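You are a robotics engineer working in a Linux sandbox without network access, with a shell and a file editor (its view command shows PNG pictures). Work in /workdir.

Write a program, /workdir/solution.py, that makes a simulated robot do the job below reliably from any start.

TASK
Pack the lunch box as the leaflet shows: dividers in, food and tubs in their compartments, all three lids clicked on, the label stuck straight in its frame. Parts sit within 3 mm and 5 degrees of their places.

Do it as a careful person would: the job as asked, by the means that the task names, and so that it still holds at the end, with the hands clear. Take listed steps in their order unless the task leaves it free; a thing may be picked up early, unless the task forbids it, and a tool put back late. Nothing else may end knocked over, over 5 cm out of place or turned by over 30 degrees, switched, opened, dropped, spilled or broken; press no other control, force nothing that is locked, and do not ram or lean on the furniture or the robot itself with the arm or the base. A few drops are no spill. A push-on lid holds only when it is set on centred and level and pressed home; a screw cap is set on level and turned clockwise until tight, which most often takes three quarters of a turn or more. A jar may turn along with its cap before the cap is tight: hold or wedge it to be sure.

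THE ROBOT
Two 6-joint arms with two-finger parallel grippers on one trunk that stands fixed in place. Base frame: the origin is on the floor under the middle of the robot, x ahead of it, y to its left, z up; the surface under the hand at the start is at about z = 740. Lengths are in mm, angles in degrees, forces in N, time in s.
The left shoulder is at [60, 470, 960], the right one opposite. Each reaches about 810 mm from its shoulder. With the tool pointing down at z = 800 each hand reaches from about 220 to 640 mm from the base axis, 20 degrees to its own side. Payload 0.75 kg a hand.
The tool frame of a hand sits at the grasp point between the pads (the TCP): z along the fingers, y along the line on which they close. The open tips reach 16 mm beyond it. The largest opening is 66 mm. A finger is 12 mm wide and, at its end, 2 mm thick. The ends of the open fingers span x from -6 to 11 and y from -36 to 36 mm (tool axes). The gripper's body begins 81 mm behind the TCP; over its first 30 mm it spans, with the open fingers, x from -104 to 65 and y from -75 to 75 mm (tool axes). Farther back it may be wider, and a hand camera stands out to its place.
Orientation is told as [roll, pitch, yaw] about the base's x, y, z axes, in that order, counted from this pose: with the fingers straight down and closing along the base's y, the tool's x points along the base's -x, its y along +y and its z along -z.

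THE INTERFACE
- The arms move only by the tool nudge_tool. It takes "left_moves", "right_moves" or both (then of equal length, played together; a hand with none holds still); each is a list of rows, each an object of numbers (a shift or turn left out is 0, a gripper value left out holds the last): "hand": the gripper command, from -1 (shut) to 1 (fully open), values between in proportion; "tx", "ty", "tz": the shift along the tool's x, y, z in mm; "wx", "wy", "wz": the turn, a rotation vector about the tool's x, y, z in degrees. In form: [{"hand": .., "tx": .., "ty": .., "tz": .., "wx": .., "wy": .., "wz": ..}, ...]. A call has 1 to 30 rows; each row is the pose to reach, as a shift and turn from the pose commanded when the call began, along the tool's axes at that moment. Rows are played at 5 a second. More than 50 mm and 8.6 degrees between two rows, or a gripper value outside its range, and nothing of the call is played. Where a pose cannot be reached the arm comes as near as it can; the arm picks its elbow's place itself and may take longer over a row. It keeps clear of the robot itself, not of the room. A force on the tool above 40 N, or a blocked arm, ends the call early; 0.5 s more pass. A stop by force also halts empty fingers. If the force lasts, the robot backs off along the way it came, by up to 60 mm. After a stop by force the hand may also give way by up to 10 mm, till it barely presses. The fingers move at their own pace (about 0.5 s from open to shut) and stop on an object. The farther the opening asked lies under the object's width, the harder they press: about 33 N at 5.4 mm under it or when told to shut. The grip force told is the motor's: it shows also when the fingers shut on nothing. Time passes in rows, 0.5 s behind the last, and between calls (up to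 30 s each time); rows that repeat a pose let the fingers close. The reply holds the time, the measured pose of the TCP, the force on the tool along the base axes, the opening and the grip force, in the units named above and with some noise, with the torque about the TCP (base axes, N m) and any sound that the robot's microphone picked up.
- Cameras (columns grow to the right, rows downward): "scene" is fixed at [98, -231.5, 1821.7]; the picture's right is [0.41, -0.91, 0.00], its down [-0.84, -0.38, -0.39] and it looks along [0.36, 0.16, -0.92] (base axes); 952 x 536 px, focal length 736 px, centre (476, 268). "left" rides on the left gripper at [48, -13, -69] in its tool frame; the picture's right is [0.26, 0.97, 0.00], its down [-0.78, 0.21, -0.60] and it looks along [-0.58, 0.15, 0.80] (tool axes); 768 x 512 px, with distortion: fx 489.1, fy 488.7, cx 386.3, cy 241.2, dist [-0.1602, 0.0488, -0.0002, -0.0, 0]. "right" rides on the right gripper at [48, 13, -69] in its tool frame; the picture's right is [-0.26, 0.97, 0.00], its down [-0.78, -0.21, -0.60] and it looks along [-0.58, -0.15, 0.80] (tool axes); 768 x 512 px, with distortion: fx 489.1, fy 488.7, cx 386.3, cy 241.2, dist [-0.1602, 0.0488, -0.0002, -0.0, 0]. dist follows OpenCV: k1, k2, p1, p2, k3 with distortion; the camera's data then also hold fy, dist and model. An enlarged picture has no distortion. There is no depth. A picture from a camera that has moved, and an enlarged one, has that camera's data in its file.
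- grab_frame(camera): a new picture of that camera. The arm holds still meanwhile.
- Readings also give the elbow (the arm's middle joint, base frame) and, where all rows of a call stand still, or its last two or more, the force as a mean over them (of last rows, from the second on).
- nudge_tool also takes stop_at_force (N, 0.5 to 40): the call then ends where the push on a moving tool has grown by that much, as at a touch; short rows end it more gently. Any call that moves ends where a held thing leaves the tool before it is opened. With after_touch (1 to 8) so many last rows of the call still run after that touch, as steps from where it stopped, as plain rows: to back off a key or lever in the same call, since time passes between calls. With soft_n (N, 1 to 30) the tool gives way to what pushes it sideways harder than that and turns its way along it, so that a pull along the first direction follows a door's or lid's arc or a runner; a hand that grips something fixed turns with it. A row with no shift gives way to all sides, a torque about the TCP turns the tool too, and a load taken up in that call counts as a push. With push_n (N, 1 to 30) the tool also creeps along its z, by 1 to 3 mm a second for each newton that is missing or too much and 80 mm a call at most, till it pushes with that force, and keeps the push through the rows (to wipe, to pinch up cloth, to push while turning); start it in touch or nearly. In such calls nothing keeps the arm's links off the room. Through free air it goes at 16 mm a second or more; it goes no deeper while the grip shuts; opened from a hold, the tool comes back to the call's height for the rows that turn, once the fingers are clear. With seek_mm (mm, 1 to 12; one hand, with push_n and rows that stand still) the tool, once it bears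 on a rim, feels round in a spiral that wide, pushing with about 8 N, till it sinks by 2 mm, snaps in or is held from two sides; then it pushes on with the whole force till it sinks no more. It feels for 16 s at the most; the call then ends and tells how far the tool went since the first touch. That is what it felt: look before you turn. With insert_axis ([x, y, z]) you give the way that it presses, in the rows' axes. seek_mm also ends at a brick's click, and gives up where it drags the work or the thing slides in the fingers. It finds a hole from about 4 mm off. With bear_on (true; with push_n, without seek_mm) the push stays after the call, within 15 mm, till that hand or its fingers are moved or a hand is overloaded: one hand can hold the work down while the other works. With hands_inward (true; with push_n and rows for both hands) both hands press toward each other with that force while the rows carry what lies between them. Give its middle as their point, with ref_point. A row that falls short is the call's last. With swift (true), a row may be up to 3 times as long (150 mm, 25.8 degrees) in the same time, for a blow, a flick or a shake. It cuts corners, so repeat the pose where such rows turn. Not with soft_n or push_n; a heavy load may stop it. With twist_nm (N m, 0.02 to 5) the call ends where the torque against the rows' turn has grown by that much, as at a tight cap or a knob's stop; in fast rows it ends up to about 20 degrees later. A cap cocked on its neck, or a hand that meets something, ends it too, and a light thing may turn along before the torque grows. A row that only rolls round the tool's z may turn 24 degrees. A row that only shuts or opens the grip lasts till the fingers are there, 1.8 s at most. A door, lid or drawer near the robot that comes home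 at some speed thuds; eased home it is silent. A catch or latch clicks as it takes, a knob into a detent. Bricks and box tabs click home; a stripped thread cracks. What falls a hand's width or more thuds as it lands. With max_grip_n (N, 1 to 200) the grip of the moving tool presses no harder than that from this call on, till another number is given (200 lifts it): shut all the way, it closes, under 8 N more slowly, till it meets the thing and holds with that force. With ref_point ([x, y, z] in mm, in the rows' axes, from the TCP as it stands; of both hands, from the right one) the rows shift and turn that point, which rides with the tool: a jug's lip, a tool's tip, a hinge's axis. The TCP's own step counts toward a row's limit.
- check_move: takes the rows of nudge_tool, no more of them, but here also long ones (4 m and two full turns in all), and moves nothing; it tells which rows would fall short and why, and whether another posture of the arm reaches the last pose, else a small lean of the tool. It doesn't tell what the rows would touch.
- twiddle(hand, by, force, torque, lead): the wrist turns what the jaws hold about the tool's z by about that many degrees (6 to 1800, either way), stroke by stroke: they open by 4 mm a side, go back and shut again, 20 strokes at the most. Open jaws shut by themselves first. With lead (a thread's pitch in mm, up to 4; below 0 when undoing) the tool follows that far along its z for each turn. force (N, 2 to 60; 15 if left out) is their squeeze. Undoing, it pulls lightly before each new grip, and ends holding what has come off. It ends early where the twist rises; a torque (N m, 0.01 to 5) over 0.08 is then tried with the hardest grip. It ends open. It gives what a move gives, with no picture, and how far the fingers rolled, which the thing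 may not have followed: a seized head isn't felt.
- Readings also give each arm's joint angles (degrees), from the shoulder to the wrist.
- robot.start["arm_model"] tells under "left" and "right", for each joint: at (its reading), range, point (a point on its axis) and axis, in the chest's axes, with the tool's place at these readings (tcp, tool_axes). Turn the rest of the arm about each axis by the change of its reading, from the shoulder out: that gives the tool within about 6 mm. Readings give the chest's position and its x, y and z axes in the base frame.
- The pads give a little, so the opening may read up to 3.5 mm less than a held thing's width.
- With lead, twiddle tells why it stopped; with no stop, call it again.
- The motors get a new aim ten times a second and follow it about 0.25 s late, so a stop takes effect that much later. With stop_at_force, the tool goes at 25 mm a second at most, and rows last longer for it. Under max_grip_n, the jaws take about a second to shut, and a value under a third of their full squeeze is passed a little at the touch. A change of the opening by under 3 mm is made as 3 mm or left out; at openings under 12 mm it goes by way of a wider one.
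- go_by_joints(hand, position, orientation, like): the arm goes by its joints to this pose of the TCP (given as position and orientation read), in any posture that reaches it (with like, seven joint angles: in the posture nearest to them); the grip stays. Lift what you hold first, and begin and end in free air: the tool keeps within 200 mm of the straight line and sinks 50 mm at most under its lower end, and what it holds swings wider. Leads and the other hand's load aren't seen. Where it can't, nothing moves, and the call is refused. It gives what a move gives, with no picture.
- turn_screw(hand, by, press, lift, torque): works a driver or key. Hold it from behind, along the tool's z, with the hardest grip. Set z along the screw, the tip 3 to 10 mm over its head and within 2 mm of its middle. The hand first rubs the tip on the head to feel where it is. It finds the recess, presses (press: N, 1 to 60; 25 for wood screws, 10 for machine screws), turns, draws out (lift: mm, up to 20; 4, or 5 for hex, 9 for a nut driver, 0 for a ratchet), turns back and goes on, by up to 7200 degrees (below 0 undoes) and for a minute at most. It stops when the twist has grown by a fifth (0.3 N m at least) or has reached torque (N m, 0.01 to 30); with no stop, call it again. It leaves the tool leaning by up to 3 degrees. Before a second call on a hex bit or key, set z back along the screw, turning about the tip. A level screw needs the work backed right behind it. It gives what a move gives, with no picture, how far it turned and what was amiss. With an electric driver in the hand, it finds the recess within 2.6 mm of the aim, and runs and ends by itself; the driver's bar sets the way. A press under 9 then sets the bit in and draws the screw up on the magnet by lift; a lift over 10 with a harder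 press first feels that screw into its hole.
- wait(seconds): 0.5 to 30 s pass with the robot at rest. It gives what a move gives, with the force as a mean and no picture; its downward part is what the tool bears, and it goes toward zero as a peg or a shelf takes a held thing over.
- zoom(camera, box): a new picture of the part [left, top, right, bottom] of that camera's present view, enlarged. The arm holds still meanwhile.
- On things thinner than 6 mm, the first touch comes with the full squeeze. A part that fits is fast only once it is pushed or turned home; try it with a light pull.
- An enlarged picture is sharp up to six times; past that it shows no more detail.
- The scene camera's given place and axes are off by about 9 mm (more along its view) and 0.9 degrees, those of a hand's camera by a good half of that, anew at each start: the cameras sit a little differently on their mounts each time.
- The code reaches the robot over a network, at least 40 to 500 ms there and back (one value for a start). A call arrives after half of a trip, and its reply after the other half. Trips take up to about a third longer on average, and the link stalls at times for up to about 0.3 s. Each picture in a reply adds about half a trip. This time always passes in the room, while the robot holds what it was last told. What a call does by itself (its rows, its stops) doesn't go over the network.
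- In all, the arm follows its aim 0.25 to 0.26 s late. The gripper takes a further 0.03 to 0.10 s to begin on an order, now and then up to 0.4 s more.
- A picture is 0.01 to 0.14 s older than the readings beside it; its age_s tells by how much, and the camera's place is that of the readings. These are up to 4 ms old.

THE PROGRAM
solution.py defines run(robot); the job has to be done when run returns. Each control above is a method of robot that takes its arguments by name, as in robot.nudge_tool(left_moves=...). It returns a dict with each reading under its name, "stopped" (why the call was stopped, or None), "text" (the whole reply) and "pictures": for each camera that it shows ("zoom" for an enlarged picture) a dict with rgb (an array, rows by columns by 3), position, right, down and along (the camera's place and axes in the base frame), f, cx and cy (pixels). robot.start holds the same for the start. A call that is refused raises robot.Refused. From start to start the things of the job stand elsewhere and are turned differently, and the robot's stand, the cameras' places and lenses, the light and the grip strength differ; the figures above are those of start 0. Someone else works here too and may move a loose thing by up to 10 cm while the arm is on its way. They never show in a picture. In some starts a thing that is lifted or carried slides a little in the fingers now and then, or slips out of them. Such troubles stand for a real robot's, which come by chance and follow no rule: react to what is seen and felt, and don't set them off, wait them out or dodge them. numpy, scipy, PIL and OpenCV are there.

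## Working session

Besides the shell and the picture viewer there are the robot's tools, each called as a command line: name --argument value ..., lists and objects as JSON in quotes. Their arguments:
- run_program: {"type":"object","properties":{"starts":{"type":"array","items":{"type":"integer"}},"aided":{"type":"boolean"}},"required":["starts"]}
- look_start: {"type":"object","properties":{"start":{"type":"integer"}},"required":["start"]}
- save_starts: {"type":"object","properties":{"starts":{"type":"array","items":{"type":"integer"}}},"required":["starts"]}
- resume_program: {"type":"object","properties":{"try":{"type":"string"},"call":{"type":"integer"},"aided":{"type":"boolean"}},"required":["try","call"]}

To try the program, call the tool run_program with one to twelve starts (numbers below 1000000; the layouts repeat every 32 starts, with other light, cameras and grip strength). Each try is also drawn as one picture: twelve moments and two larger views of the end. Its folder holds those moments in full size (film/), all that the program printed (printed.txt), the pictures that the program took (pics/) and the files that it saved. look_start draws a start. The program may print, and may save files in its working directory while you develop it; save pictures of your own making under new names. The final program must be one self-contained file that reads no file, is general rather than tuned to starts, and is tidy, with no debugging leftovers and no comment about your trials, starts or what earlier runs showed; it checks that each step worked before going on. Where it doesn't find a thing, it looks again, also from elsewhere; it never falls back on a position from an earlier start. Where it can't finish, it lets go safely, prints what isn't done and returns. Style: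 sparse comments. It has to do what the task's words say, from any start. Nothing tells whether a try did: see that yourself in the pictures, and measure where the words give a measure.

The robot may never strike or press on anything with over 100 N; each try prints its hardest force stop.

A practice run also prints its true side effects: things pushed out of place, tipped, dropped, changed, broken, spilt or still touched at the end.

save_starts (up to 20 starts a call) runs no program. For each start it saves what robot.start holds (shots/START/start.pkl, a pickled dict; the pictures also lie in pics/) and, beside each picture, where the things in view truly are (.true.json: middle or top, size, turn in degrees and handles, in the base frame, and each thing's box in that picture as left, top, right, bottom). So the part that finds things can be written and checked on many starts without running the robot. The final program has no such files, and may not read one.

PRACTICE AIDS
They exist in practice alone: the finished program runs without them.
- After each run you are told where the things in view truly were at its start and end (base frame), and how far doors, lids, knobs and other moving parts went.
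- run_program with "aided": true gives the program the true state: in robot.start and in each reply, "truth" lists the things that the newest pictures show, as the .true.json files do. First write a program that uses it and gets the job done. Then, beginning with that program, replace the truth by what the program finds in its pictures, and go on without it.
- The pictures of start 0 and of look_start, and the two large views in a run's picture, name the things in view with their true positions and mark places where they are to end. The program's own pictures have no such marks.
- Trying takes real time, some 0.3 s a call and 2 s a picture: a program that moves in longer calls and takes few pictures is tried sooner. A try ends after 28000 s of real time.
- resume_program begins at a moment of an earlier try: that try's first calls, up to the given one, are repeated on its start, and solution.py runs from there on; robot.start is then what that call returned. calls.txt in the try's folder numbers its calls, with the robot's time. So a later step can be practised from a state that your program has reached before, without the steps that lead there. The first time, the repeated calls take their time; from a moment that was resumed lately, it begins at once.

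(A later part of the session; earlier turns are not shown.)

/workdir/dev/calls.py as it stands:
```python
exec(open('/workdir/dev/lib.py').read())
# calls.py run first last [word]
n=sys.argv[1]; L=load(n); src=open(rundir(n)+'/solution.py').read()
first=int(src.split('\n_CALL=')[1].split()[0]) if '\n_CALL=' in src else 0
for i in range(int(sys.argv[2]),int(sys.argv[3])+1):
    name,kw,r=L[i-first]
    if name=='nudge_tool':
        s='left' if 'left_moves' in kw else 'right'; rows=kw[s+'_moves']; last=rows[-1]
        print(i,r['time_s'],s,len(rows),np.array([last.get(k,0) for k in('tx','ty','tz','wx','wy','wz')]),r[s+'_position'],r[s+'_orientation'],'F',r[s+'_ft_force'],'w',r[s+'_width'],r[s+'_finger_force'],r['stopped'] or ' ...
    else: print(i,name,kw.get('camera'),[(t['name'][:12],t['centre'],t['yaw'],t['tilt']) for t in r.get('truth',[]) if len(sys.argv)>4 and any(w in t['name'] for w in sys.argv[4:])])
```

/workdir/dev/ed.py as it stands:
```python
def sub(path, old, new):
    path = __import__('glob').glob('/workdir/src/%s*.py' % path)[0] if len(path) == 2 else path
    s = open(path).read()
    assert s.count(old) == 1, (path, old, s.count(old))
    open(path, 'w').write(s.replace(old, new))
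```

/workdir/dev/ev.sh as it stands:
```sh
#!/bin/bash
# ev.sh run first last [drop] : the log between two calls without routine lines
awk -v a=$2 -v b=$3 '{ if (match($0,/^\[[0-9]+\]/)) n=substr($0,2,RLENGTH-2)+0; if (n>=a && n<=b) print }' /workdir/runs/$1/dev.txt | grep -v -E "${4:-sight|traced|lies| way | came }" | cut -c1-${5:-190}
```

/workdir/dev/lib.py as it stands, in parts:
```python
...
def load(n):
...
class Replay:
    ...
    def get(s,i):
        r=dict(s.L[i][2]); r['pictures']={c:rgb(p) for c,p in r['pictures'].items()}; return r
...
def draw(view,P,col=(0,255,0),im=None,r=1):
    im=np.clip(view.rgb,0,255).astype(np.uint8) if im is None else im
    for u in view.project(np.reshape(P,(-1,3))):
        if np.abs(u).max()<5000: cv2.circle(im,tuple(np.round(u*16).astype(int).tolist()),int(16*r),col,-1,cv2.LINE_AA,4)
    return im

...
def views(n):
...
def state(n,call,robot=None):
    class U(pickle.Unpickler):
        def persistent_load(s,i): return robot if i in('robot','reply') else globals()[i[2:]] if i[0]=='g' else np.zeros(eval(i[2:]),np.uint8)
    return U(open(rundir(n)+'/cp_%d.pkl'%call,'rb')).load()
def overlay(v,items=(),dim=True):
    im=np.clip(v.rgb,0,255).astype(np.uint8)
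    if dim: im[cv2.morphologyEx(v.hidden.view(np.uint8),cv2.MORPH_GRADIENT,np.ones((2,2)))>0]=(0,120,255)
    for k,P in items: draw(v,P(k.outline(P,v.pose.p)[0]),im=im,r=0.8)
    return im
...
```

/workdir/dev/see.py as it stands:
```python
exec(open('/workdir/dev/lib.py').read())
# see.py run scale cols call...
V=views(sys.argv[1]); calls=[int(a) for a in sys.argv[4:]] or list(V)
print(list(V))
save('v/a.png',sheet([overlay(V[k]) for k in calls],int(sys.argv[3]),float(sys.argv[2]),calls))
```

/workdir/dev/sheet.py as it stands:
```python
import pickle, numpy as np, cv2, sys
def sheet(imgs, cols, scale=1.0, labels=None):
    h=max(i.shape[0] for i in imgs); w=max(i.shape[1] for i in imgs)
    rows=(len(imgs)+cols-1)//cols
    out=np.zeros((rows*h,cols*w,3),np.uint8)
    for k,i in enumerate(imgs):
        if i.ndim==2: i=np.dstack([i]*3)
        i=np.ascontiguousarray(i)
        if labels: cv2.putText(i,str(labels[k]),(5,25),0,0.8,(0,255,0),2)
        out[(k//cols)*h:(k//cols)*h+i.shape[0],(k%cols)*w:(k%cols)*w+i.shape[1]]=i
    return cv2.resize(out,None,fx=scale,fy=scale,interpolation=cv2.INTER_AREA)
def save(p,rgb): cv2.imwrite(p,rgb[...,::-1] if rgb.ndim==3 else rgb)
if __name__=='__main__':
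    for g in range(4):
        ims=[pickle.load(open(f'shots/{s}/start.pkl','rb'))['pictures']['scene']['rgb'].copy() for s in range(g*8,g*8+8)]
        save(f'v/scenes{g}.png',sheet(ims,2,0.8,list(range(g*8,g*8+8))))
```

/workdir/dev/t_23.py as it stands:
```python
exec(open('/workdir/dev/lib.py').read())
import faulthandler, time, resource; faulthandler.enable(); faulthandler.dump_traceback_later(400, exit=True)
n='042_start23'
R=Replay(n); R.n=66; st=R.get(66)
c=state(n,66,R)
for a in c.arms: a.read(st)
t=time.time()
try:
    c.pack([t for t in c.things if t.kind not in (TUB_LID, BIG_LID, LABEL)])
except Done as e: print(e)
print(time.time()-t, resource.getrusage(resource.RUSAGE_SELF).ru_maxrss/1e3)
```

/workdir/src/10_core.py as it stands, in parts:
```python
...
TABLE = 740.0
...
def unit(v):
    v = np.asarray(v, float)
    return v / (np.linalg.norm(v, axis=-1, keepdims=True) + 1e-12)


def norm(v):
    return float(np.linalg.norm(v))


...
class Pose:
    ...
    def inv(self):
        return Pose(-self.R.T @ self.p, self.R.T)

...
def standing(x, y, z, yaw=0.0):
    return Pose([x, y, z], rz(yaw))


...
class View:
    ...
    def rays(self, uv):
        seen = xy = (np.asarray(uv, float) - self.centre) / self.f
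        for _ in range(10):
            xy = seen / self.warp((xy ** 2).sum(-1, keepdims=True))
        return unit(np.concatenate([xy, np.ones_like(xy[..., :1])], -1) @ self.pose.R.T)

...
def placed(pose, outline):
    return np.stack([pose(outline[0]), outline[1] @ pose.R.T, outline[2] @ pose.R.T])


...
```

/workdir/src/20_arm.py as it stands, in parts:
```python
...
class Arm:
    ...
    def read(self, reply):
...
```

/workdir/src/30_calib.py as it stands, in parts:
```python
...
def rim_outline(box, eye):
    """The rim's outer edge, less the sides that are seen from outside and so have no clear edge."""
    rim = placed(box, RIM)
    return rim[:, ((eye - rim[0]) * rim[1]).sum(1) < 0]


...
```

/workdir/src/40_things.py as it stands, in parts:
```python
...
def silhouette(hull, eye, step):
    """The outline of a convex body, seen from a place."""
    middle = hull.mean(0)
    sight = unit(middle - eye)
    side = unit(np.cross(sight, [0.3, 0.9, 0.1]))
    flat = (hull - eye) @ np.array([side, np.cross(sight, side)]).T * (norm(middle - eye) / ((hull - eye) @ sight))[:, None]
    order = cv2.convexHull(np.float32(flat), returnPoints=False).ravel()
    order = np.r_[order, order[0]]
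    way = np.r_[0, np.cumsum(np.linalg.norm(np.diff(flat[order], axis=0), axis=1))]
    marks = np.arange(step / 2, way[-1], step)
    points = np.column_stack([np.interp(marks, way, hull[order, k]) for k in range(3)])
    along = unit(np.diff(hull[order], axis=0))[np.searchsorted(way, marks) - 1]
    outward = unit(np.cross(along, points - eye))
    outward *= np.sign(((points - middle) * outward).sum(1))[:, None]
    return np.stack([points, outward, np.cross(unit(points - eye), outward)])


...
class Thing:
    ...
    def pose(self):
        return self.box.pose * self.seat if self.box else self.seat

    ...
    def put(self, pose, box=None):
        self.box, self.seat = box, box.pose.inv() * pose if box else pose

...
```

```bash
cd /workdir && cat > /tmp/e.py <<'EOF'
exec(open('dev/ed.py').read())
sub('40', """    sight = unit(middle - eye)
    side = unit(np.cross(sight, [0.3, 0.9, 0.1]))
    flat = (hull - eye) @ np.array([side, np.cross(sight, side)]).T * (norm(middle - eye) / ((hull - eye) @ sight))[:, None]
""", """    rays = unit(hull - eye)
    sight = unit(rays.mean(0))
    side = unit(np.cross(sight, [0.3, 0.9, 0.1]))
    flat = rays @ np.array([side, np.cross(sight, side)]).T * (norm(middle - eye) / np.maximum(rays @ sight, 0.1))[:, None]
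""")
EOF
python3 /tmp/e.py; (ulimit -v 3000000; timeout 500 python3 -u dev/t_23.py 2>&1 | tail -4 | cut -c1-200); dev/ev.sh 042_start12 520 600 "lies|traced"; tail -25 runs/042_start12/dev.txt | cut -c1-160 | grep -v sight
```

```text
   trim [ 1.62 -1.01  0.43 -0.14 -0.2  -0.17] 45 45
   pivoted -3.4 fit 0.72 vis 0.09 
diverged at 78 nudge_tool
0.8241424560546875 139.776
[520]       lower [ 0.1  -0.19 -1.    0.07 -0.24 -0.14] [-6.3 -8.8  2.1]
[521]    grip [ 0.91  0.33 -0.88  0.13 -0.15 -0.11] width 56.8 force 10.3
[522]       way [ 0.15  1.57  1.6   0.61  0.08 -0.03]
[523]       came [ 0.37  1.83  0.64  0.83 -0.28 -0.  ]
[524]       sight box [ 348.05 -211.26  740.  ] -88.2 score 1 fit 1.00 vis 0.76 [([348.0, -213.0, 765.0], -88.0, 0)]
[525]    trim [ 0.13 -0.24 -0.84  0.13 -0.12 -0.01] 112 169
[525]    in hand [ 0.96 -0.12  0.24 -0.    0.    0.  ] fit 0.94 vis 0.83 [ 307.3  -290.63  803.66] -28.3 0.9 [([307.0, -292.0, 810.0], -137.0, 1)]
[528]       lower [-0.01 -0.3   0.01 -0.24  0.06  0.21] [-4.  -1.   2.5]
[528]    release [-0.01 -0.3   1.51 -0.24  0.06  0.21] [-4.  -1.   2.5]
[532]       sight box [ 348.   -211.32  740.  ] -88.2 score 1 fit 1.00 vis 1.00 [([348.0, -213.0, 765.0], -88.0, 0)]
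[533]       way [ 0.47 -3.54 -1.47 -0.31  0.21 -0.23]
[534]       came [ 0.87 -2.1  -0.64 -0.58 -0.01 -0.17]
[536]       press 0 [-0.22 -1.21  0.25 -0.21 -0.03  0.06] [0.7 0.4 5. ]
[537]       press 5 [ 0.03 -1.08 -0.16 -0.05 -0.29  0.04] [ 1.9  1.4 13.5]
[538]       press 10 [-0.06 -1.2  -0.16 -0.   -0.37  0.04] [ 2.2  1.5 15.3]
[539]       press 15 [-0.35 -1.17 -0.24  0.03 -0.23  0.04] [ 1.7  0.5 17. ]
   <call 540 t=1101.9> None ['heard: snap']
[540]       press 20 [-0.57 -1.29 -1.25 -0.12 -0.21 -0.06] [ 1.4 -0.4 18.6]
[544]       sight box [ 347.95 -211.33  740.  ] -88.3 score 1 fit 1.00 vis 1.00 [([348.0, -213.0, 765.0], -88.0, 0)]
== checkpoint 544 t 1108.3
[545] big lid right boxed cost 3.2 lean 0 [ 347.95 -211.33  781.5 ] [-36.62  13.14 140.82  -3.39  26.   -34.01] [ 32.61  16.23 121.2   -3.39  42.52  32.44]
[546]       came [ 0.58  1.91 -2.43  0.88 -0.16  0.08]
[547]    spot [-0.14  1.    0.  ]
[549]       lower [ 0.58 -0.18 -0.74 -0.07 -0.01 -0.24] [ 0.5 -1.9  2.2]
[550]    grip [ 0.27  0.2  -1.14 -0.08 -0.01 -0.14] width 13.3 force 25.8
[551]       way [-2.12 -5.93 -2.6  -0.74  0.48 -0.34]
[552]       came [-0.43 -5.29 -2.27 -0.73  0.42 -0.63]
[553]       sight box [ 352.23 -215.77  740.  ] -88.4 score 1 fit 0.47 vis 0.82 [([354.0, 28.0, 765.0], -92.0, 0)]
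[554]       sight box [ 352.27 -215.64  740.  ] -88.4 score 1 fit 0.47 vis 0.82 [([354.0, 28.0, 765.0], -92.0, 0)]
[555]       sight box [ 351.93 -215.16  740.  ] -88.0 score 1 fit 0.56 vis 0.81 [([354.0, 29.0, 765.0], -92.0, 0)]
[556]       sight box [ 352.81 -214.54  740.  ] -88.3 score 1 fit 0.47 vis 0.82 [([354.0, 29.0, 765.0], -92.0, 0)]
[559]       sight box [ 350.4  -131.37  740.  ] -91.6 score 1 fit 0.30 vis 1.00 [([354.0, 30.0, 765.0], -92.0, 0)]
[560]       sight box [ 337.45 -211.54  740.  ] -91.8 score 1 fit 0.20 vis 1.00 [([354.0, 30.0, 765.0], -92.0, 0)]
[561]       sight box [ 350.43 -131.37  740.  ] -91.6 score 1 fit 0.30 vis 1.00 [([354.0, 30.0, 765.0], -92.0, 0)]
[562]       sight box [ 347.94 -211.88  740.  ] -91.8 score 1 fit 0.20 vis 1.00 [([354.0, 30.0, 765.0], -92.0, 0)]
[563]       sight box [ 350.39 -131.34  740.  ] -91.6 score 1 fit 0.30 vis 1.00 [([354.0, 30.0, 765.0], -92.0, 0)]
FAILED the box isn't to be found
Traceback (most recent call last):
  File "solution.py", line 2249, in run
    c.close()
    ~~~~~~~^^
  File "solution.py", line 2013, in close
    if self.clicked_on(lid):
       ~~~~~~~~~~~~~~~^^^^^
  File "solution.py", line 1986, in clicked_on
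    self.fetch(lid)
    ~~~~~~~~~~^^^^^
  File "solution.py", line 1863, in fetch
    if self.move(thing, aside) or aside:
       ~~~~~~~~~^^^^^^^^^^^^^^
  File "solution.py", line 1833, in move
    self.deliver(thing, plan, held, boxed)
    ~~~~~~~~~~~~^^^^^^^^^^^^^^^^^^^^^^^^^^
  File "solution.py", line 1842, in deliver
    goal, held = self.carry(thing, plan, held, seat)
                 ~~~~~~~~~~^^^^^^^^^^^^^^^^^^^^^^^^^
  File "solution.py", line 1690, in carry
    self.track_box()
    ~~~~~~~~~~~~~~^^
  File "solution.py", line 1462, in track_box
    raise Failed("the box isn't to be found")
<run_path>.Failed: the box isn't to be found
real 1828 s, cpu 156 s, sim 1188.1
    c.close()
    ~~~~~~~^^
  File "solution.py", line 2013, in close
    if self.clicked_on(lid):
       ~~~~~~~~~~~~~~~^^^^^
  File "solution.py", line 1986, in clicked_on
    self.fetch(lid)
    ~~~~~~~~~~^^^^^
  File "solution.py", line 1863, in fetch
    if self.move(thing, aside) or aside:
       ~~~~~~~~~^^^^^^^^^^^^^^
  File "solution.py", line 1833, in move
    self.deliver(thing, plan, held, boxed)
    ~~~~~~~~~~~~^^^^^^^^^^^^^^^^^^^^^^^^^^
  File "solution.py", line 1842, in deliver
    goal, held = self.carry(thing, plan, held, seat)
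                 ~~~~~~~~~~^^^^^^^^^^^^^^^^^^^^^^^^^
  File "solution.py", line 1690, in carry
    self.track_box()
    ~~~~~~~~~~~~~~^^
  File "solution.py", line 1462, in track_box
    raise Failed("the box isn't to be found")
<run_path>.Failed: the box isn't to be found
   <call 565 t=1180.9> stopped in row 19 (right hand): the force on the tool changed by as much as was asked; the commanded pose now lies on the row's line, as 
real 1828 s, cpu 156 s, sim 1188.1
```

View /workdir/runs/042_start12/film.png

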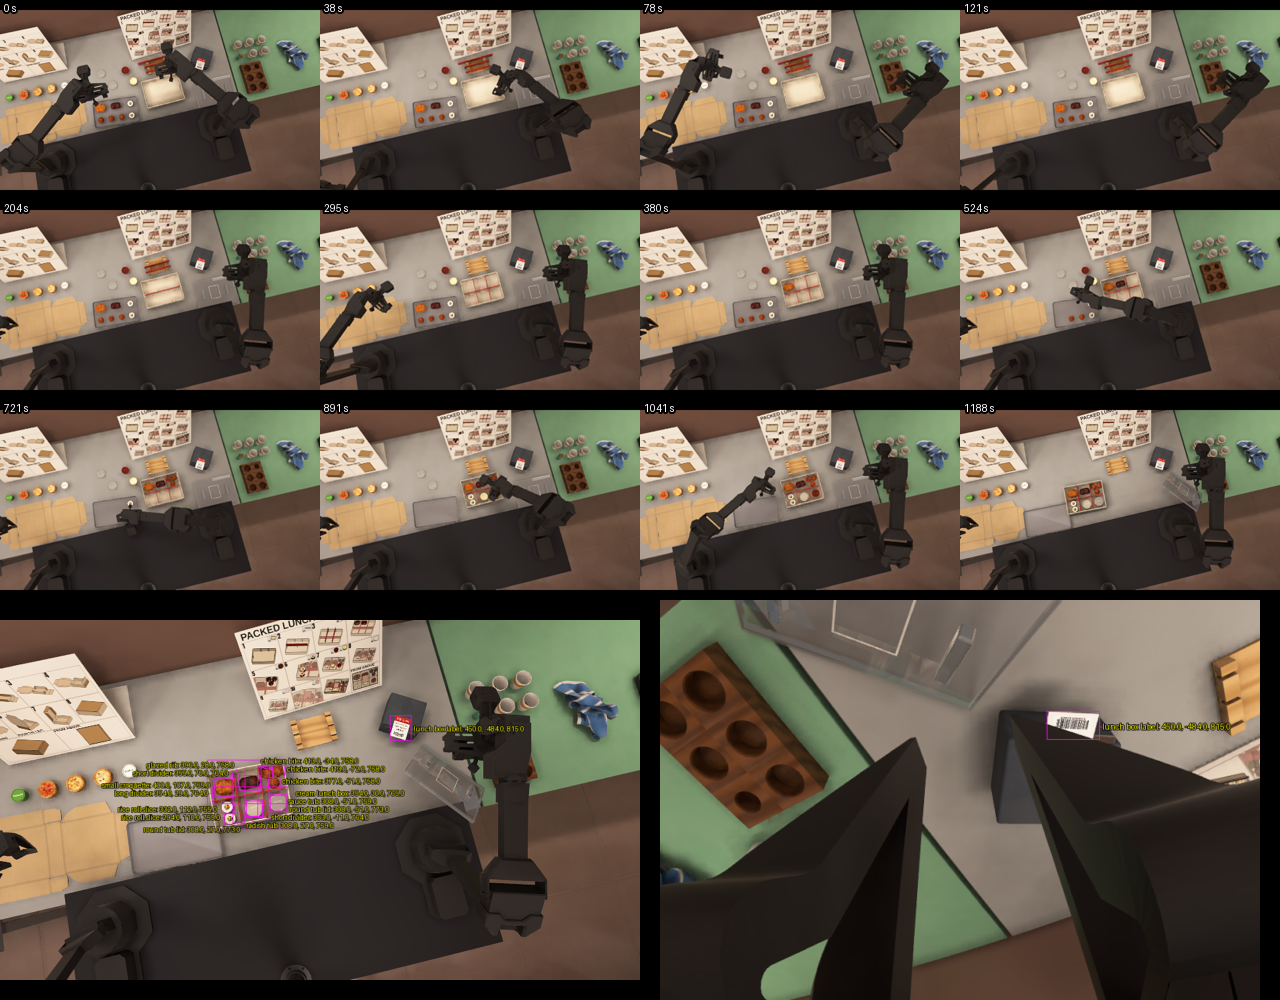

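```bash
cd /workdir && python3 dev/calls.py 042_start12 545 556 cream; python3 dev/see.py 042_start12 0.7 2 547 553 554 555 >/dev/null; python3 - <<'EOF'
exec(open('/workdir/dev/lib.py').read())
L=load('042_start12')
for i in (551,552):
    print(np.array([[r.get(k,0) for k in('tx','ty','tz','wx','wy','wz')] for r in L[i][1]['right_moves']]).round(0)); print(L[i][2]['text'][:900])
EOF
```

```text
545 zoom scene [('cream lunch ', [348.0, -213.0, 765.0], -88.0, 0)]
546 1112.7 right 11 [   8.99 -108.19  222.96    2.33    2.52  -14.98] [248.6, -628.6, 847.1] [-1.0, 1.3, -0.1] F [1.6, -0.5, 2.2] w 28.1 0.0  
547 grab_frame right [('cream lunch ', [348.0, -213.0, 765.0], -88.0, 0)]
548 1115.0 right 5 [-22.24  -0.97  30.15   0.79  -0.97  -0.15] [263.1, -627.7, 815.2] [-1.1, 1.2, -0.1] F [-4.1, 1.5, 2.1] w 28.1 0.2  
549 1117.6 right 9 [ 4.34  7.01 47.8  -0.72  0.38 -0.46] [264.6, -627.3, 768.7] [-1.3, 0.8, 0.2] F [0.5, -1.9, 2.2] w 28.1 0.0  
550 1118.7 right 1 [0. 0. 0. 0. 0. 0.] [264.3, -626.9, 768.3] [-1.3, 0.8, 0.3] F [1.4, -1.9, 2.8] w 13.3 25.8  
551 1123.0 right 17 [-112.23  186.63  -72.38    1.47   -1.6    -0.96] [370.2, -442.9, 831.4] [-3.1, 0.1, 1.2] F [-5.4, -4.1, 0.1] w 13.3 26.4  
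552 1125.3 right 8 [ 13.56 150.09  -6.98  -0.87  -1.14  -0.78] [354.6, -297.0, 830.1] [-2.8, -0.9, 1.9] F [-4.4, -6.8, 1.6] w 13.3 25.6  
553 zoom scene [('cream lunch ', [354.0, 28.0, 765.0], -92.0, 0)]
554 zoom scene [('cream lunch ', [354.0, 28.0, 765.0], -92.0, 0)]
555 zoom scene [('cream lunch ', [354.0, 29.0, 765.0], -92.0, 0)]
556 zoom scene [('cream lunch ', [354.0, 29.0, 765.0], -92.0, 0)]
[[  -6.   -5.  -11.    1.   -1.    0.]
 [  -6.   -6.  -24.    1.   -1.    0.]
 [  -5.   -7.  -43.    1.   -1.    0.]
 [  -4.   -8.  -57.    1.   -1.    0.]
 [  -4.   -8.  -65.    1.   -1.    0.]
 [  -4.   -8.  -69.    1.   -1.    0.]
 [  -4.   -8.  -70.    1.   -1.    0.]
 [ -10.   -1.  -67.    1.   -0.    1.]
 [ -27.   14.  -68.    1.   -0.    0.]
 [ -50.   39.  -69.    1.   -1.    0.]
 [ -71.   67.  -70.    1.   -1.   -0.]
 [ -88.   99.  -71.    1.   -1.   -0.]
 [-101.  134.  -72.    1.   -1.   -1.]
 [-108.  160.  -72.    1.   -1.   -1.]
 [-111.  176.  -72.    1.   -2.   -1.]
 [-112.  184.  -72.    1.   -2.   -1.]
 [-112.  187.  -72.    1.   -2.   -1.]]
time_s: 1123.0
left_position: [275.7, 530.5, 1062.9]
left_orientation: [-1.9, 0.0, 14.9]
left_ft_force: [0.8, 0.4, -0.9]
left_ft_torque: [0.05, 0.01, -0.03]
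left_width: 65.8
left_finger_force: 0.1
left_joint angles: [-17.5, -25.6, 0.0, 114.4, 1.9, 91.3, -2.6]
left_elbow: [-12.1, 447.1, 1256.0]
right_position: [370.2, -442.9, 831.4]
right_orientation: [-3.1, 0.1, 1.2]
right_ft_force: [-5.4, -4.1, 0.1]
right_ft_torque: [0.06, -0.05, 0.17]
right_width: 13.3
right_finger_force: 26.4
right_joint angles: [7.0, 8.9, 0.0, 127.3, -4.4, 44.3, 8.9]
right_elbow: [164.1, -457.0, 1247.1]
right joints allow a turn about the tool's z of: [160.0, -180.0]
chest position: [0.1, -0.2, 960.0]
chest axes: [[1.0, 0.0, 0.0], [0.0, 1.0, 0.0001], [0.0, -0.0001, 1.0]]
[[ -0.   8.   1.   0.   0.   0.]
 [ -2.  30.  -0.  -0.  -0.   0.]
 [ -2.  65.  -2.  -0.  -0.  -0.]
 [  1. 101.  -4.  -0.  -1.  -0.]
 [  7. 126.  -6.  -1.  -1.  -1.]
 [ 11. 141.  -6.  -1.  -1.  -1.]
 [ 13. 148.  -7.  -1.  -1.  -1.]
 [ 14. 150.  -7.  -1.  -1.  -1.]]
time_s: 1125.3
left_position: [275.7, 530.5, 1062.9]
left_orientation: [-1.9, -0.1, 14.9]
left_ft_force: [1.3, -0.7, 0.9]
left_ft_torque: [0.0, 0.0, -0.01]
left_width: 65.8
left_finger_force: 0.0
left_joint angles: [-17.5, -25.6, 0.0, 114.4, 1.9, 91.3, -2.5]
left_elbow: [-12.1, 447.1, 1256.0]
right_position: [354.6, -297.0, 830.1]
right_orientation: [-2.8, -0.9, 1.9]
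right_ft_force: [-4.4, -6.8, 1.6]
right_ft_torque: [0.09, -0.03, 0.15]
right_width: 13.3
right_finger_force: 25.6
right_joint angles: [32.2, 13.5, 0.0, 120.5, -3.9, 46.8, 32.9]
right_elbow: [167.9, -402.0, 1238.0]
right joints allow a turn about the tool's z of: [140.0, -210.0]
chest position: [0.1, -0.2, 960.0]
chest axes: [[1.0, 0.0, 0.0], [0.0, 1.0, 0.0001], [0.0, -0.0001, 1.0]]
```

View /workdir/v/a.png

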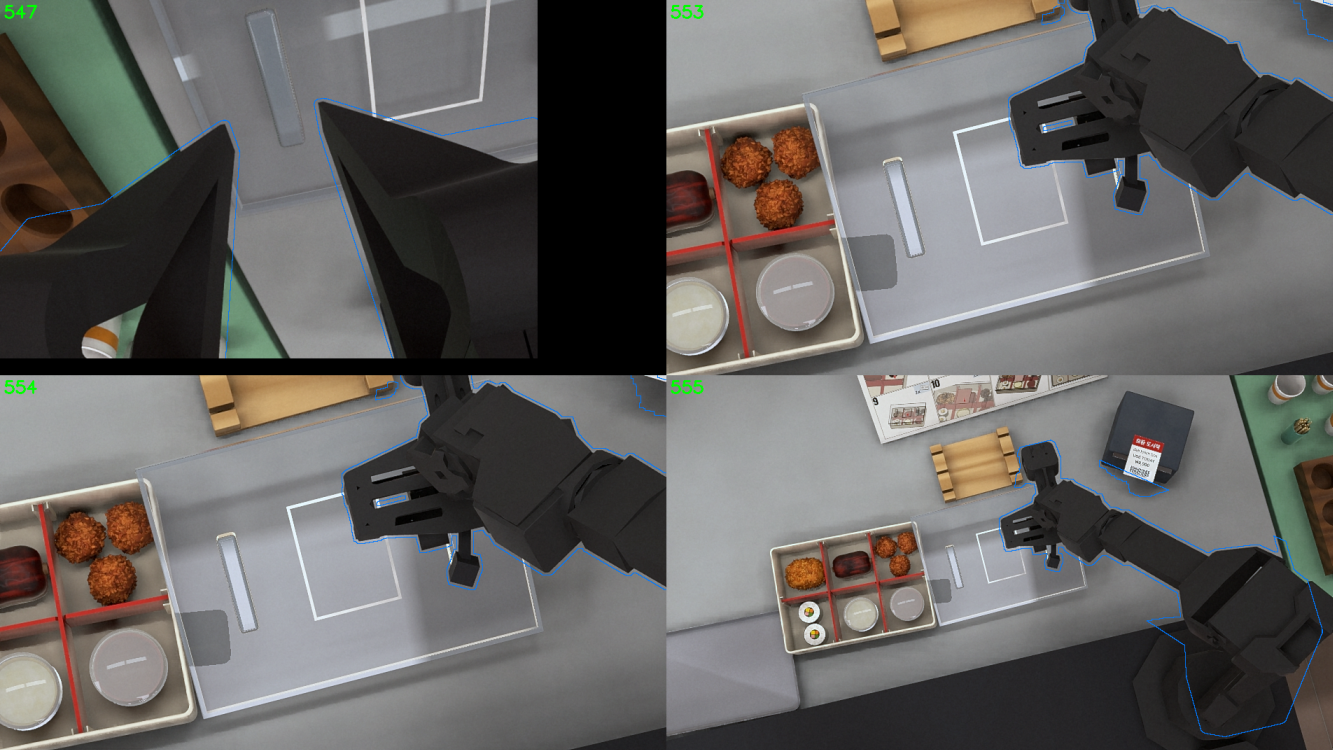

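```bash
cd /workdir && for d in runs/04[12]_*; do echo "== $d"; awk '/big lid (left|right) boxed/{f=1} f&&/(big lid (left|right)|came|in hand|sight box|hook|lid lies)/{print} /lid lies/{f=0}' $d/dev.txt | cut -c1-150 | awk 'NR==1||/in hand/||/lid lies/||(/came/&&++k==2)'; done
```

```text
== runs/041_start11
[549] big lid right boxed cost 2.8 lean 0 [ 424.13 -216.61  781.55] [-23.77  24.91 117.32  -1.28  37.29  -9.54] [ 25.13  27.26 101.53  -1.3   50.64  1
[557]    in hand [-1.45 -2.41 -2.17  0.46  0.37  0.02] fit 1.00 vis 0.42 [ 424.69 -225.52  798.4 ] -76.7 1.9 [([425.0, -217.0, 765.0], 104.0, 0)]
[570]    lid lies True [-0.39 -0.45  0.31 -0.08  0.01  0.38] 
== runs/041_start17
== runs/041_start18
[668] big lid right boxed cost 3.3 lean 0 [ 450.75 -181.69  781.55] [-13.87  26.79 113.73  -1.11  37.02  -7.61] [28.83 30.54 95.71 -1.11 51.28 25.6 ]
[688]    in hand [-16.71  -2.3   -2.44   0.33   0.3   -0.  ] fit 1.00 vis 0.39 [ 468.92 -190.19  798.75] -89.8 1.7 [([456.0, -178.0, 764.0], -88.0, 0)
[700]    lid lies True [ 2.07 -1.33  0.   -0.03 -0.01  0.08] 
== runs/041_start2
[625] big lid right boxed cost 3.1 lean 0 [ 355.58 -174.55  781.57] [-19.89  16.52 133.8    1.42  31.45 -22.73] [ 34.49  20.17 114.04   1.41  47.55  3
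[634]    in hand [13.93 -2.28 -1.34  0.43  0.64  0.01] fit 0.99 vis 0.53 [ 339.47 -183.16  798.9 ] -85.9 2.0 [([353.0, -176.0, 765.0], -86.0, 0)]
[646]    lid lies True [-2.84  3.88 -0.   -0.02  0.   -0.39] 
== runs/041_start21
[578] big lid right boxed cost 5.9 lean 20 [ 375.15 -231.78  781.54] [  7.95  29.42 112.32   3.52  57.63  10.08] [23.97 30.5  98.83 24.46 47.   90.91]
[590]    in hand [-1.73  2.67  2.32 -0.51  0.25 -0.36] fit 0.99 vis 0.65 [ 380.21 -233.2   800.08] -174.5 0.7 [([374.0, -231.0, 765.0], -175.0, 0)]
[600]    lid lies True [   4.32    0.31    0.01   -0.19   -0.09 -179.61] 
== runs/041_start26
[682] big lid right boxed cost 2.4 lean 0 [ 394.91 -235.55  781.58] [-20.4   24.8  117.82  -4.59  35.58 -18.54] [ 29.85  16.68 120.36  -4.62  41.13  5
[704]    in hand [15.87 -2.72 -2.84  0.87  0.41  0.04] fit 1.00 vis 0.44 [ 379.64 -237.63  801.31] -112.0 1.9 [([398.0, -233.0, 765.0], -111.0, 0)]
[716]    lid lies True [ 6.22 -0.01  0.   -0.05 -0.01  0.02] 
== runs/041_start28
== runs/041_start3
== runs/041_start31
[607] big lid right boxed cost 3.4 lean 0 [318.21 -35.44 781.56] [ 14.9   10.6  145.28  -2.66  24.16  21.18] [55.53 29.73 96.83 -2.67 53.47 58.54]
[621]    in hand [ 0.12 -0.82  2.99  0.21 -0.15 -0.16] fit 0.91 vis 0.09 [ 251.49 -603.02 1031.76] -142.1 3.8 [([447.0, -345.0, 815.0], -73.0, 0)]
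[633]    lid lies True [ 5.79 -0.86  0.   -0.02 -0.   -0.29] 
== runs/041_start37
== runs/041_start46
[676] big lid right boxed cost 4.8 lean 10 [ 417.9  -154.4   781.55] [ -2.29  19.22 129.33  -1.78  21.4    5.09] [ 32.17  41.92  74.79   9.48  57.46 -
[692]    in hand [ 2.31 -1.61  6.08  0.41 -0.97  0.02] fit 1.00 vis 0.12 [ 245.61 -601.81 1030.18] -145.5 9.9 [([606.0, -472.0, 815.0], -56.0, 0)]
[711]    lid lies True [ 8.71 -4.34 -0.   -0.01  0.02 -0.2 ] 
== runs/041_start8
== runs/042_start12
[545] big lid right boxed cost 3.2 lean 0 [ 347.95 -211.33  781.5 ] [-36.62  13.14 140.82  -3.39  26.   -34.01] [ 32.61  16.23 121.2   -3.39  42.52  3
[552]       came [-0.43 -5.29 -2.27 -0.73  0.42 -0.63]
== runs/042_start16
[552] big lid right boxed cost 0.8 lean 0 [ 351.7 -158.5  781.5] [ -4.7   13.9  139.23  -0.75  27.45  -3.15] [ 40.07  36.83  84.06  -0.76  59.69 -44.4
[559]       came [-0.73 -0.25 -4.71 -0.96  0.57 -0.11]
[561]    in hand [ 0.51 -1.4   0.13 -0.15 -0.06  0.3 ] fit 0.99 vis 0.56 [ 352.37 -159.52  800.34] -4.4 1.1 [([351.0, -158.0, 765.0], 176.0, 0)]
[572]    lid lies True [-0.51  0.22 -0.   -0.    0.    0.18] 
== runs/042_start17
== runs/042_start2
[549] big lid right boxed cost 3.1 lean 0 [ 353.57 -172.75  781.5 ] [-19.89  16.5  133.79   1.45  31.47 -22.73] [ 34.86  20.15 114.08   1.45  47.54  3
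[557]       came [ 2.02 -4.1  -5.27 -0.63  0.41 -0.22]
[559]    in hand [ 0.14 -2.36 -1.    0.66  0.44  0.13] fit 1.00 vis 0.49 [ 355.87 -179.19  798.85] -86.1 1.5 [([351.0, -174.0, 765.0], -86.0, 0)]
[571]    lid lies True [ 1.79 -1.4  -0.   -0.    0.    0.4 ] 
== runs/042_start23
== runs/042_start26
[645] big lid right boxed cost 2.3 lean 0 [ 399.85 -232.29  781.5 ] [-20.41  24.74 117.92  -4.59  35.53 -18.55] [ 29.44  17.9  118.3   -4.59  41.99  4
[659]       came [-0.13  1.17 -1.38  0.18 -0.09  0.1 ]
[668]    in hand [ 5.11 -2.8  -4.11  0.75  0.56  0.6 ] fit 1.00 vis 0.45 [ 394.42 -237.96  806.58] -109.7 1.1 [([403.0, -230.0, 765.0], -108.0, 0)]
[679]    lid lies True [ 4.41  0.2  -0.   -0.   -0.    0.38] 
== runs/042_start28
== runs/042_start29
== runs/042_start3
[575] big lid right boxed cost 4.0 lean 0 [ 372.72 -130.85  781.5 ] [-12.99  14.7  137.27   0.4   27.46 -13.68] [ 39.85  23.68 107.85   0.4   47.91  4
[585]       came [ 0.32 -3.53 -3.51 -1.13  0.07  0.14]
[587]    in hand [-1.4  -2.37 -1.01  1.28  1.06 -0.09] fit 1.00 vis 0.28 [ 373.87 -137.14  800.21] -98.3 2.6 [([377.0, -133.0, 765.0], -99.0, 0)]
[597]    lid lies True [ 1.44 -0.73 -0.   -0.   -0.   -0.3 ] 
== runs/042_start37
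== runs/042_start46
[624] big lid right boxed cost 4.8 lean 10 [ 418.8  -157.07  781.5 ] [ -2.24  19.27 129.27  -1.77  21.44   5.13] [ 31.91  41.8   75.05   9.52  57.38 -
[634]       came [ 1.1  -3.43 -3.92 -0.96  0.29 -0.27]
[636]    in hand [ 1.72 -1.6  -2.19 -0.53 -0.29 -0.11] fit 0.99 vis 0.47 [ 421.03 -162.78  802.36] -4.9 1.1 [([418.0, -157.0, 765.0], -5.0, 0)]
[646]    lid lies True [ 0.85 -0.34 -0.    0.    0.   -0.19] 
== runs/042_start8
[566] big lid right boxed cost 3.2 lean 0 [ 369.36 -163.95  781.5 ] [-20.99  16.79 133.44  -4.55  29.85 -24.01] [ 38.97  37.64  82.48  -4.55  59.97 -4
[573]       came [ 0.09 -2.45 -5.04 -0.83 -0.02 -0.06]
[575]    in hand [ 0.54 -2.26 -2.11 -0.14  0.    0.08] fit 0.99 vis 0.48 [ 372.02 -167.64  800.51] -9.1 0.9 [([369.0, -166.0, 764.0], -9.0, 0)]
[585]    lid lies True [-1.82 -0.79 -0.   -0.    0.   -0.08] 
```

```bash
cd /workdir && dev/ev.sh 042_start17 100 217 "traced" 170 | head -120
```

```text
[113] calibration [ 2.07  0.69  0.02 -6.43 -0.68  2.1   1.02  6.16 -2.43 -0.75 -0.51 -0.2   0.49 -1.22  0.17 -0.12  3.86 -0.01 -1.09  1.22  8.95 -1.2  -2.29  0.21  0.05 -
[114]    scene [-13.    -4.02  -5.91  -0.35  -0.39   1.08] 372 374
[114] box [ 380.81 -133.81  740.  ] -91.11492480541243 [([382.0, -129.0, 765.0], -91.0, 0)] [array([1.14, 0.98, 0.88]), array([1.14, 0.97, 0.89])] [1.09 0.99 0.92]
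== checkpoint 121 t 314.9
[122] long divider right boxed cost 11.6 lean 11 [ 380.81 -133.81  744.  ] [ 22.29  61.56  40.37  15.46  71.67 -79.1 ] [ 37.36  29.12 105.03  18.48  39.89 -60.51]
[123]       way [-0.11  0.09 -9.1  -0.58  1.07  0.15]
[124]       came [-0.66 -1.29 -5.8  -0.36  0.59  0.21]
[125]    spot [-1.6  -0.24  0.04]
[128]       lower [ 1.52  0.29 -0.03 -0.1  -0.35  0.29] [-4.  -1.6  0.9]
[129]    grip [ 1.21  0.78 -0.08 -0.02 -0.23  0.31] width 2.1 force 32.8
[130]       way [-1.86 -0.73 -0.93 -0.22  0.11 -0.27]
[131]       came [ 1.7  -0.26  2.03  0.02 -0.64 -0.06]
[132]       sight box [ 380.75 -133.97  740.  ] -91.1 score 1 fit 0.93 vis 0.73 [([382.0, -129.0, 765.0], -91.0, 0)]
[133]    trim [ 1.48 -1.15  1.81 -0.04 -0.14 -0.21] 51 52
[133]    pivoted -0.2 fit 0.97 vis 0.39 [([382.0, -129.0, 765.0], -91.0, 0)]
[137]       slot -1 [ 1.04 -0.01  1.4   0.13 -0.14  0.42] [0.5 1.3 2.1]
[138]       slot -1 [ 1.05 -1.8   0.03 -0.11 -0.15  0.07] [-4.9 -5.2  0.5]
[139]       slot -1 [ 0.32 -0.8  -0.35 -0.33  0.17  0.43] [2.2 0.9 0.7]
[140]       lower [ 0.3   0.23  1.17  0.02 -0.18  0.49] [1.6 1.6 2.6]
[141]       lower [ 0.72  0.41  4.13  0.34 -0.17  0.47] [-1.5 -1.7 13.5]
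[142]    release [ 1.93  4.82  4.3   0.5  -0.52 -0.38] [-4.5 -5.4 19.8]
[146]       sight box [ 381.34 -126.91  740.  ] -91.1 score 1 fit 0.99 vis 1.00 [([382.0, -122.0, 765.0], -91.0, 0)]
[146]    lies long divider 0.90 [0.   0.86] ('true', array([-0.,  1.,  0.]), 0, 0)
== checkpoint 146 t 372.8
[147] short divider right boxed cost 5.8 lean 10 [382.13 -86.92 744.  ] [ 23.64  57.45  48.85  16.57  70.94 102.06] [42.65 50.12 63.88 13.94 73.1  41.03]
[148]       way [-0.68 -1.61 -7.08 -0.24  0.58 -0.35]
[149]       came [ 0.22 -1.99 -3.96 -0.64  0.34  0.01]
[150]    spot [-0.51 -0.07  0.06]
[153]       lower [-1.88 -1.46 -2.97 -0.32  0.8   0.17] [-4.  -1.9  1.2]
[157]    grip [ 1.82  0.38  1.83  0.46 -0.65  0.  ] width 1.8 force 33.2
[158]       came [ 1.35 -1.34 -1.88 -0.5  -0.78  0.23]
[159]       sight box [ 381.28 -126.91  740.  ] -91.1 score 1 fit 1.00 vis 0.64 [([382.0, -122.0, 765.0], -91.0, 0)]
[160]    trim [ 4.06 -7.64  6.35  2.32  3.57 -0.02] 146 156
[160]    pivoted -11.4 fit 0.22 vis 0.31 [([381.0, -84.0, 821.0], -1.0, 1)]
[167]       slot -1 [ 0.83  0.23  2.04 -0.16 -0.34  0.02] [-0.8 -1.   6.5]
[168]       slot -1 [ 3.85 -0.57  2.24  0.25 -0.67 -0.14] [8.4 7.4 0. ]
[169]       slot -1 [ 4.56  2.23 12.51  0.79 -1.09  0.47] [-7.7 -9.  11.5]
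[170]       lower [ 2.95  2.67 15.71  0.89 -1.11  0.05] [-7.  -7.5 18.5]
[170]    mishap the right hand met something on its way down
[171]       came [ -2.12  -1.58 -10.69  -0.45   0.64   0.08]
[172]       sight box [ 371.64 -126.09  740.  ] -89.1 score 1 fit 0.98 vis 0.63 [([373.0, -121.0, 765.0], -89.0, 0)]
[173]    trim [-0.05 -0.42  1.71  0.4   0.56  0.25] 118 127
[173]    pivoted -11.1 fit 0.22 vis 0.31 [([374.0, -77.0, 806.0], -1.0, 4)]
[177]       slot -1 [-0.37  0.75  2.8   0.22  0.38  0.48] [-1.   0.2 10.1]
[178]       slot -1 [ 5.66 -0.73  3.31  0.42 -0.47 -0.28] [8.5 5.6 2.7]
[179]       slot -1 [ 5.24  1.95 13.96  0.89 -1.19  0.03] [-7.9 -7.8 17.2]
[180]       lower [ 3.68  3.35 16.47  1.08 -0.88  0.37] [ -9.3 -10.4  19.6]
[180]    mishap the right hand met something on its way down
[181]       came [ -1.66  -0.62 -12.    -0.38   0.51  -0.33]
[182]       sight box [ 365.05 -126.15  740.  ] -87.0 score 1 fit 0.85 vis 0.62 [([366.0, -121.0, 765.0], -87.0, 0)]
[183]    trim [ 1.17 -3.08  3.03  0.98  1.78  0.26] 125 137
[183]    pivoted -11.6 fit 0.22 vis 0.31 [([363.0, -77.0, 804.0], 0.0, 4)]
[190]       slot -1 [-1.31  1.36  3.19  0.31 -0.18  0.57] [-0.4  0.9 11.7]
[191]       slot -1 [ 5.08 -0.1   3.54  0.48 -0.62 -0.23] [8.  6.4 2. ]
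[192]       slot -1 [-0.29 -0.26 -3.46 -0.2   0.01  0.17] [-5.7 -6.9  1.9]
[193]       lower [ 0.22  2.07 11.87  0.41 -0.17  0.49] [-7.5 -9.8 18.6]
[193]    mishap the right hand met something on its way down
[194]       came [-1.25  1.6  -9.06 -0.32  0.09 -0.03]
[195]       sight box [ 356.44 -126.82  740.  ] -85.7 score 1 fit 0.81 vis 0.61 [([357.0, -122.0, 765.0], -86.0, 0)]
[196]    trim [ 0.75 -0.35  2.52  0.65  0.67  0.25] 113 126
[196]    pivoted -7.8 fit 0.22 vis 0.30 [([355.0, -70.0, 807.0], 2.0, 4)]
[199]       slot -1 [-0.75  0.01 -1.79  0.18 -0.25  0.11] [2.1 1.6 2.6]
[200]       slot -1 [ 1.67 -1.09 -2.32  0.25 -0.37 -0.1 ] [ 6.9  7.2 -3.1]
[201]       slot -1 [ 0.23  5.1  10.25  0.8  -0.73  0.58] [-8.2 -8.1 13. ]
[202]       lower [ 2.07  4.73 15.04  1.19 -0.84  0.23] [-7. -9. 16.]
[202]    mishap the right hand met something on its way down
[203]       came [ -1.07   0.45 -10.29  -0.18   0.27   0.43]
[204]       sight box [ 350.65 -122.43  740.  ] -83.0 score 1 fit 0.80 vis 0.60 [([351.0, -118.0, 765.0], -83.0, 0)]
[205]    trim [ 0.98 -3.32  1.78  0.77  1.84  0.41] 122 137
[205]    pivoted -11.0 fit 0.21 vis 0.32 [([346.0, -73.0, 800.0], 4.0, 6)]
[211]       slot -1 [ 0.08 -0.46  0.97  0.15 -0.17  0.07] [ 0.2 -1.   6.6]
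[212]       slot -1 [ 1.04 -2.17 -2.22 -0.23 -0.12 -0.38] [ 7.3  7.5 -1.7]
[213]       slot -1 [-0.65  0.23  0.36  0.05 -0.33  0.34] [-7.9 -6.7  3.8]
[214]       lower [ 0.39  3.13 14.87  0.67 -0.51  0.27] [-8.3 -9.4 18.4]
[214]    mishap the right hand met something on its way down
FAILED the short divider doesn't go into its place
Traceback (most recent call last):
  File "solution.py", line 2247, in run
    c.pack(contents)
    ~~~~~~^^^^^^^^^^
  File "solution.py", line 1906, in pack
    self.fetch(thing)
    ~~~~~~~~~~^^^^^^^
  File "solution.py", line 1863, in fetch
    if self.move(thing, aside) or aside:
       ~~~~~~~~~^^^^^^^^^^^^^^
  File "solution.py", line 1833, in move
    self.deliver(thing, plan, held, boxed)
    ~~~~~~~~~~~~^^^^^^^^^^^^^^^^^^^^^^^^^^
  File "solution.py", line 1849, in deliver
    raise Failed("the %s doesn't go into its place" % thing.kind.name)
<run_path>.Failed: the short divider doesn't go into its place
   <call 215 t=513.3> stopped in row 4 (right hand): the force on the tool changed by as much as was asked; the commanded pose now lies on the row's line, as far along as
real 865 s, cpu 68 s, sim 521.3
```

```bash
cd /workdir && cat > dev/t_trim.py <<'EOF'
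exec(open('/workdir/dev/lib.py').read())
n='042_start17'
V=views(n); c=state(n,146); ims=[]
for k,b in ((160,(381.28,-126.91,-91.1)),(173,(371.64,-126.09,-89.1))):
    v=V[k]; c.box.put(standing(b[0],b[1],TABLE,b[2]))
    im=overlay(v); draw(v,rim_outline(c.box.pose,v.pose.p)[0],im=im)
    t=c.things[0]; draw(v,placed(t.pose, silhouette(t.kind.hull, t.pose.inv()(v.pose.p), 3.0))[0],(0,0,255),im)
    ims.append(im)
save('v/a.png',sheet(ims,2,1.0,[160,173]))
EOF
python3 dev/t_trim.py; grep -h "trim" runs/04[12]_*/dev.txt | sed 's/.*trim \[\(.*\)\]/\1/' | python3 -c "
import sys,numpy as np
np.set_printoptions(precision=2,suppress=True)
a=np.array([l.split() for l in sys.stdin],float); print(len(a),a.mean(0),a.std(0)); s=np.linalg.norm(a[:,:3],axis=1); r=np.linalg.norm(a[:,3:6],axis=1)
print(np.percentile(s,[50,90,97,99]),np.percentile(r,[50,90,97,99])); print(a[(s>5)|(r>1.6)])"; grep -c . runs/042_start17/dev.txt; grep -E "calibration|scene " runs/042_start17/dev.txt | cut -c1-420
```

```text
305 [  0.27  -0.34  -0.24   0.02   0.04  -0.02  81.37 130.36] [ 0.56  0.72  0.66  0.23  0.3   0.13 32.81 51.84]
[0.74 1.6  2.49 3.84] [0.16 0.39 0.81 1.45]
[[  4.06  -7.64   6.35   2.32   3.57  -0.02 146.   156.  ]
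 [  1.17  -3.08   3.03   0.98   1.78   0.26 125.   137.  ]
 [  0.98  -3.32   1.78   0.77   1.84   0.41 122.   137.  ]]
119
[4]    scene [-12.88  -4.19  -5.88  -0.34  -0.38   1.08] 371 374
[57] calibration [ 2.13  0.34  0.28 -6.57 -0.95  2.19  1.37  6.67 -2.81 -0.56 -0.65 -0.42  0.41 -1.24  0.18 -0.15  3.85  0.02 -1.08  1.16  8.99 -1.2  -2.28  0.21  0.04 -0.14 19.95 -6.62 -1.08] [12.88  2.73 10.47  6.84  2.59  2.63 12.62  1.38  1.22  3.7   2.25  2.31  3.35  2.57  3.75  2.09] None [array([0.28, 0.64, 0.29, 0.14, 0.12, 0.2 ]), array([0.19, 0.65, 0.34, 0.14, 0.09, 0.19])]
[58]    scene [-12.74  -4.42  -5.74  -0.33  -0.38   1.08] 371 374
[60]    scene [-12.61  -4.41  -5.72  -0.33  -0.37   1.08] 371 374
[113] calibration [ 2.07  0.69  0.02 -6.43 -0.68  2.1   1.02  6.16 -2.43 -0.75 -0.51 -0.2   0.49 -1.22  0.17 -0.12  3.86 -0.01 -1.09  1.22  8.95 -1.2  -2.29  0.21  0.05 -0.14 19.81 -6.81 -1.11] [10.56  4.44  4.44  2.66  9.34 11.87  8.5   1.79  0.87  4.76  1.6   1.77  2.72  1.77  1.76  2.1 ] None [array([0.34, 0.69, 0.47, 0.13, 0.09, 0.4 ]), array([0.23, 0.76, 0.56, 0.14, 0.32, 0.25])]
[114]    scene [-13.    -4.02  -5.91  -0.35  -0.39   1.08] 372 374
```

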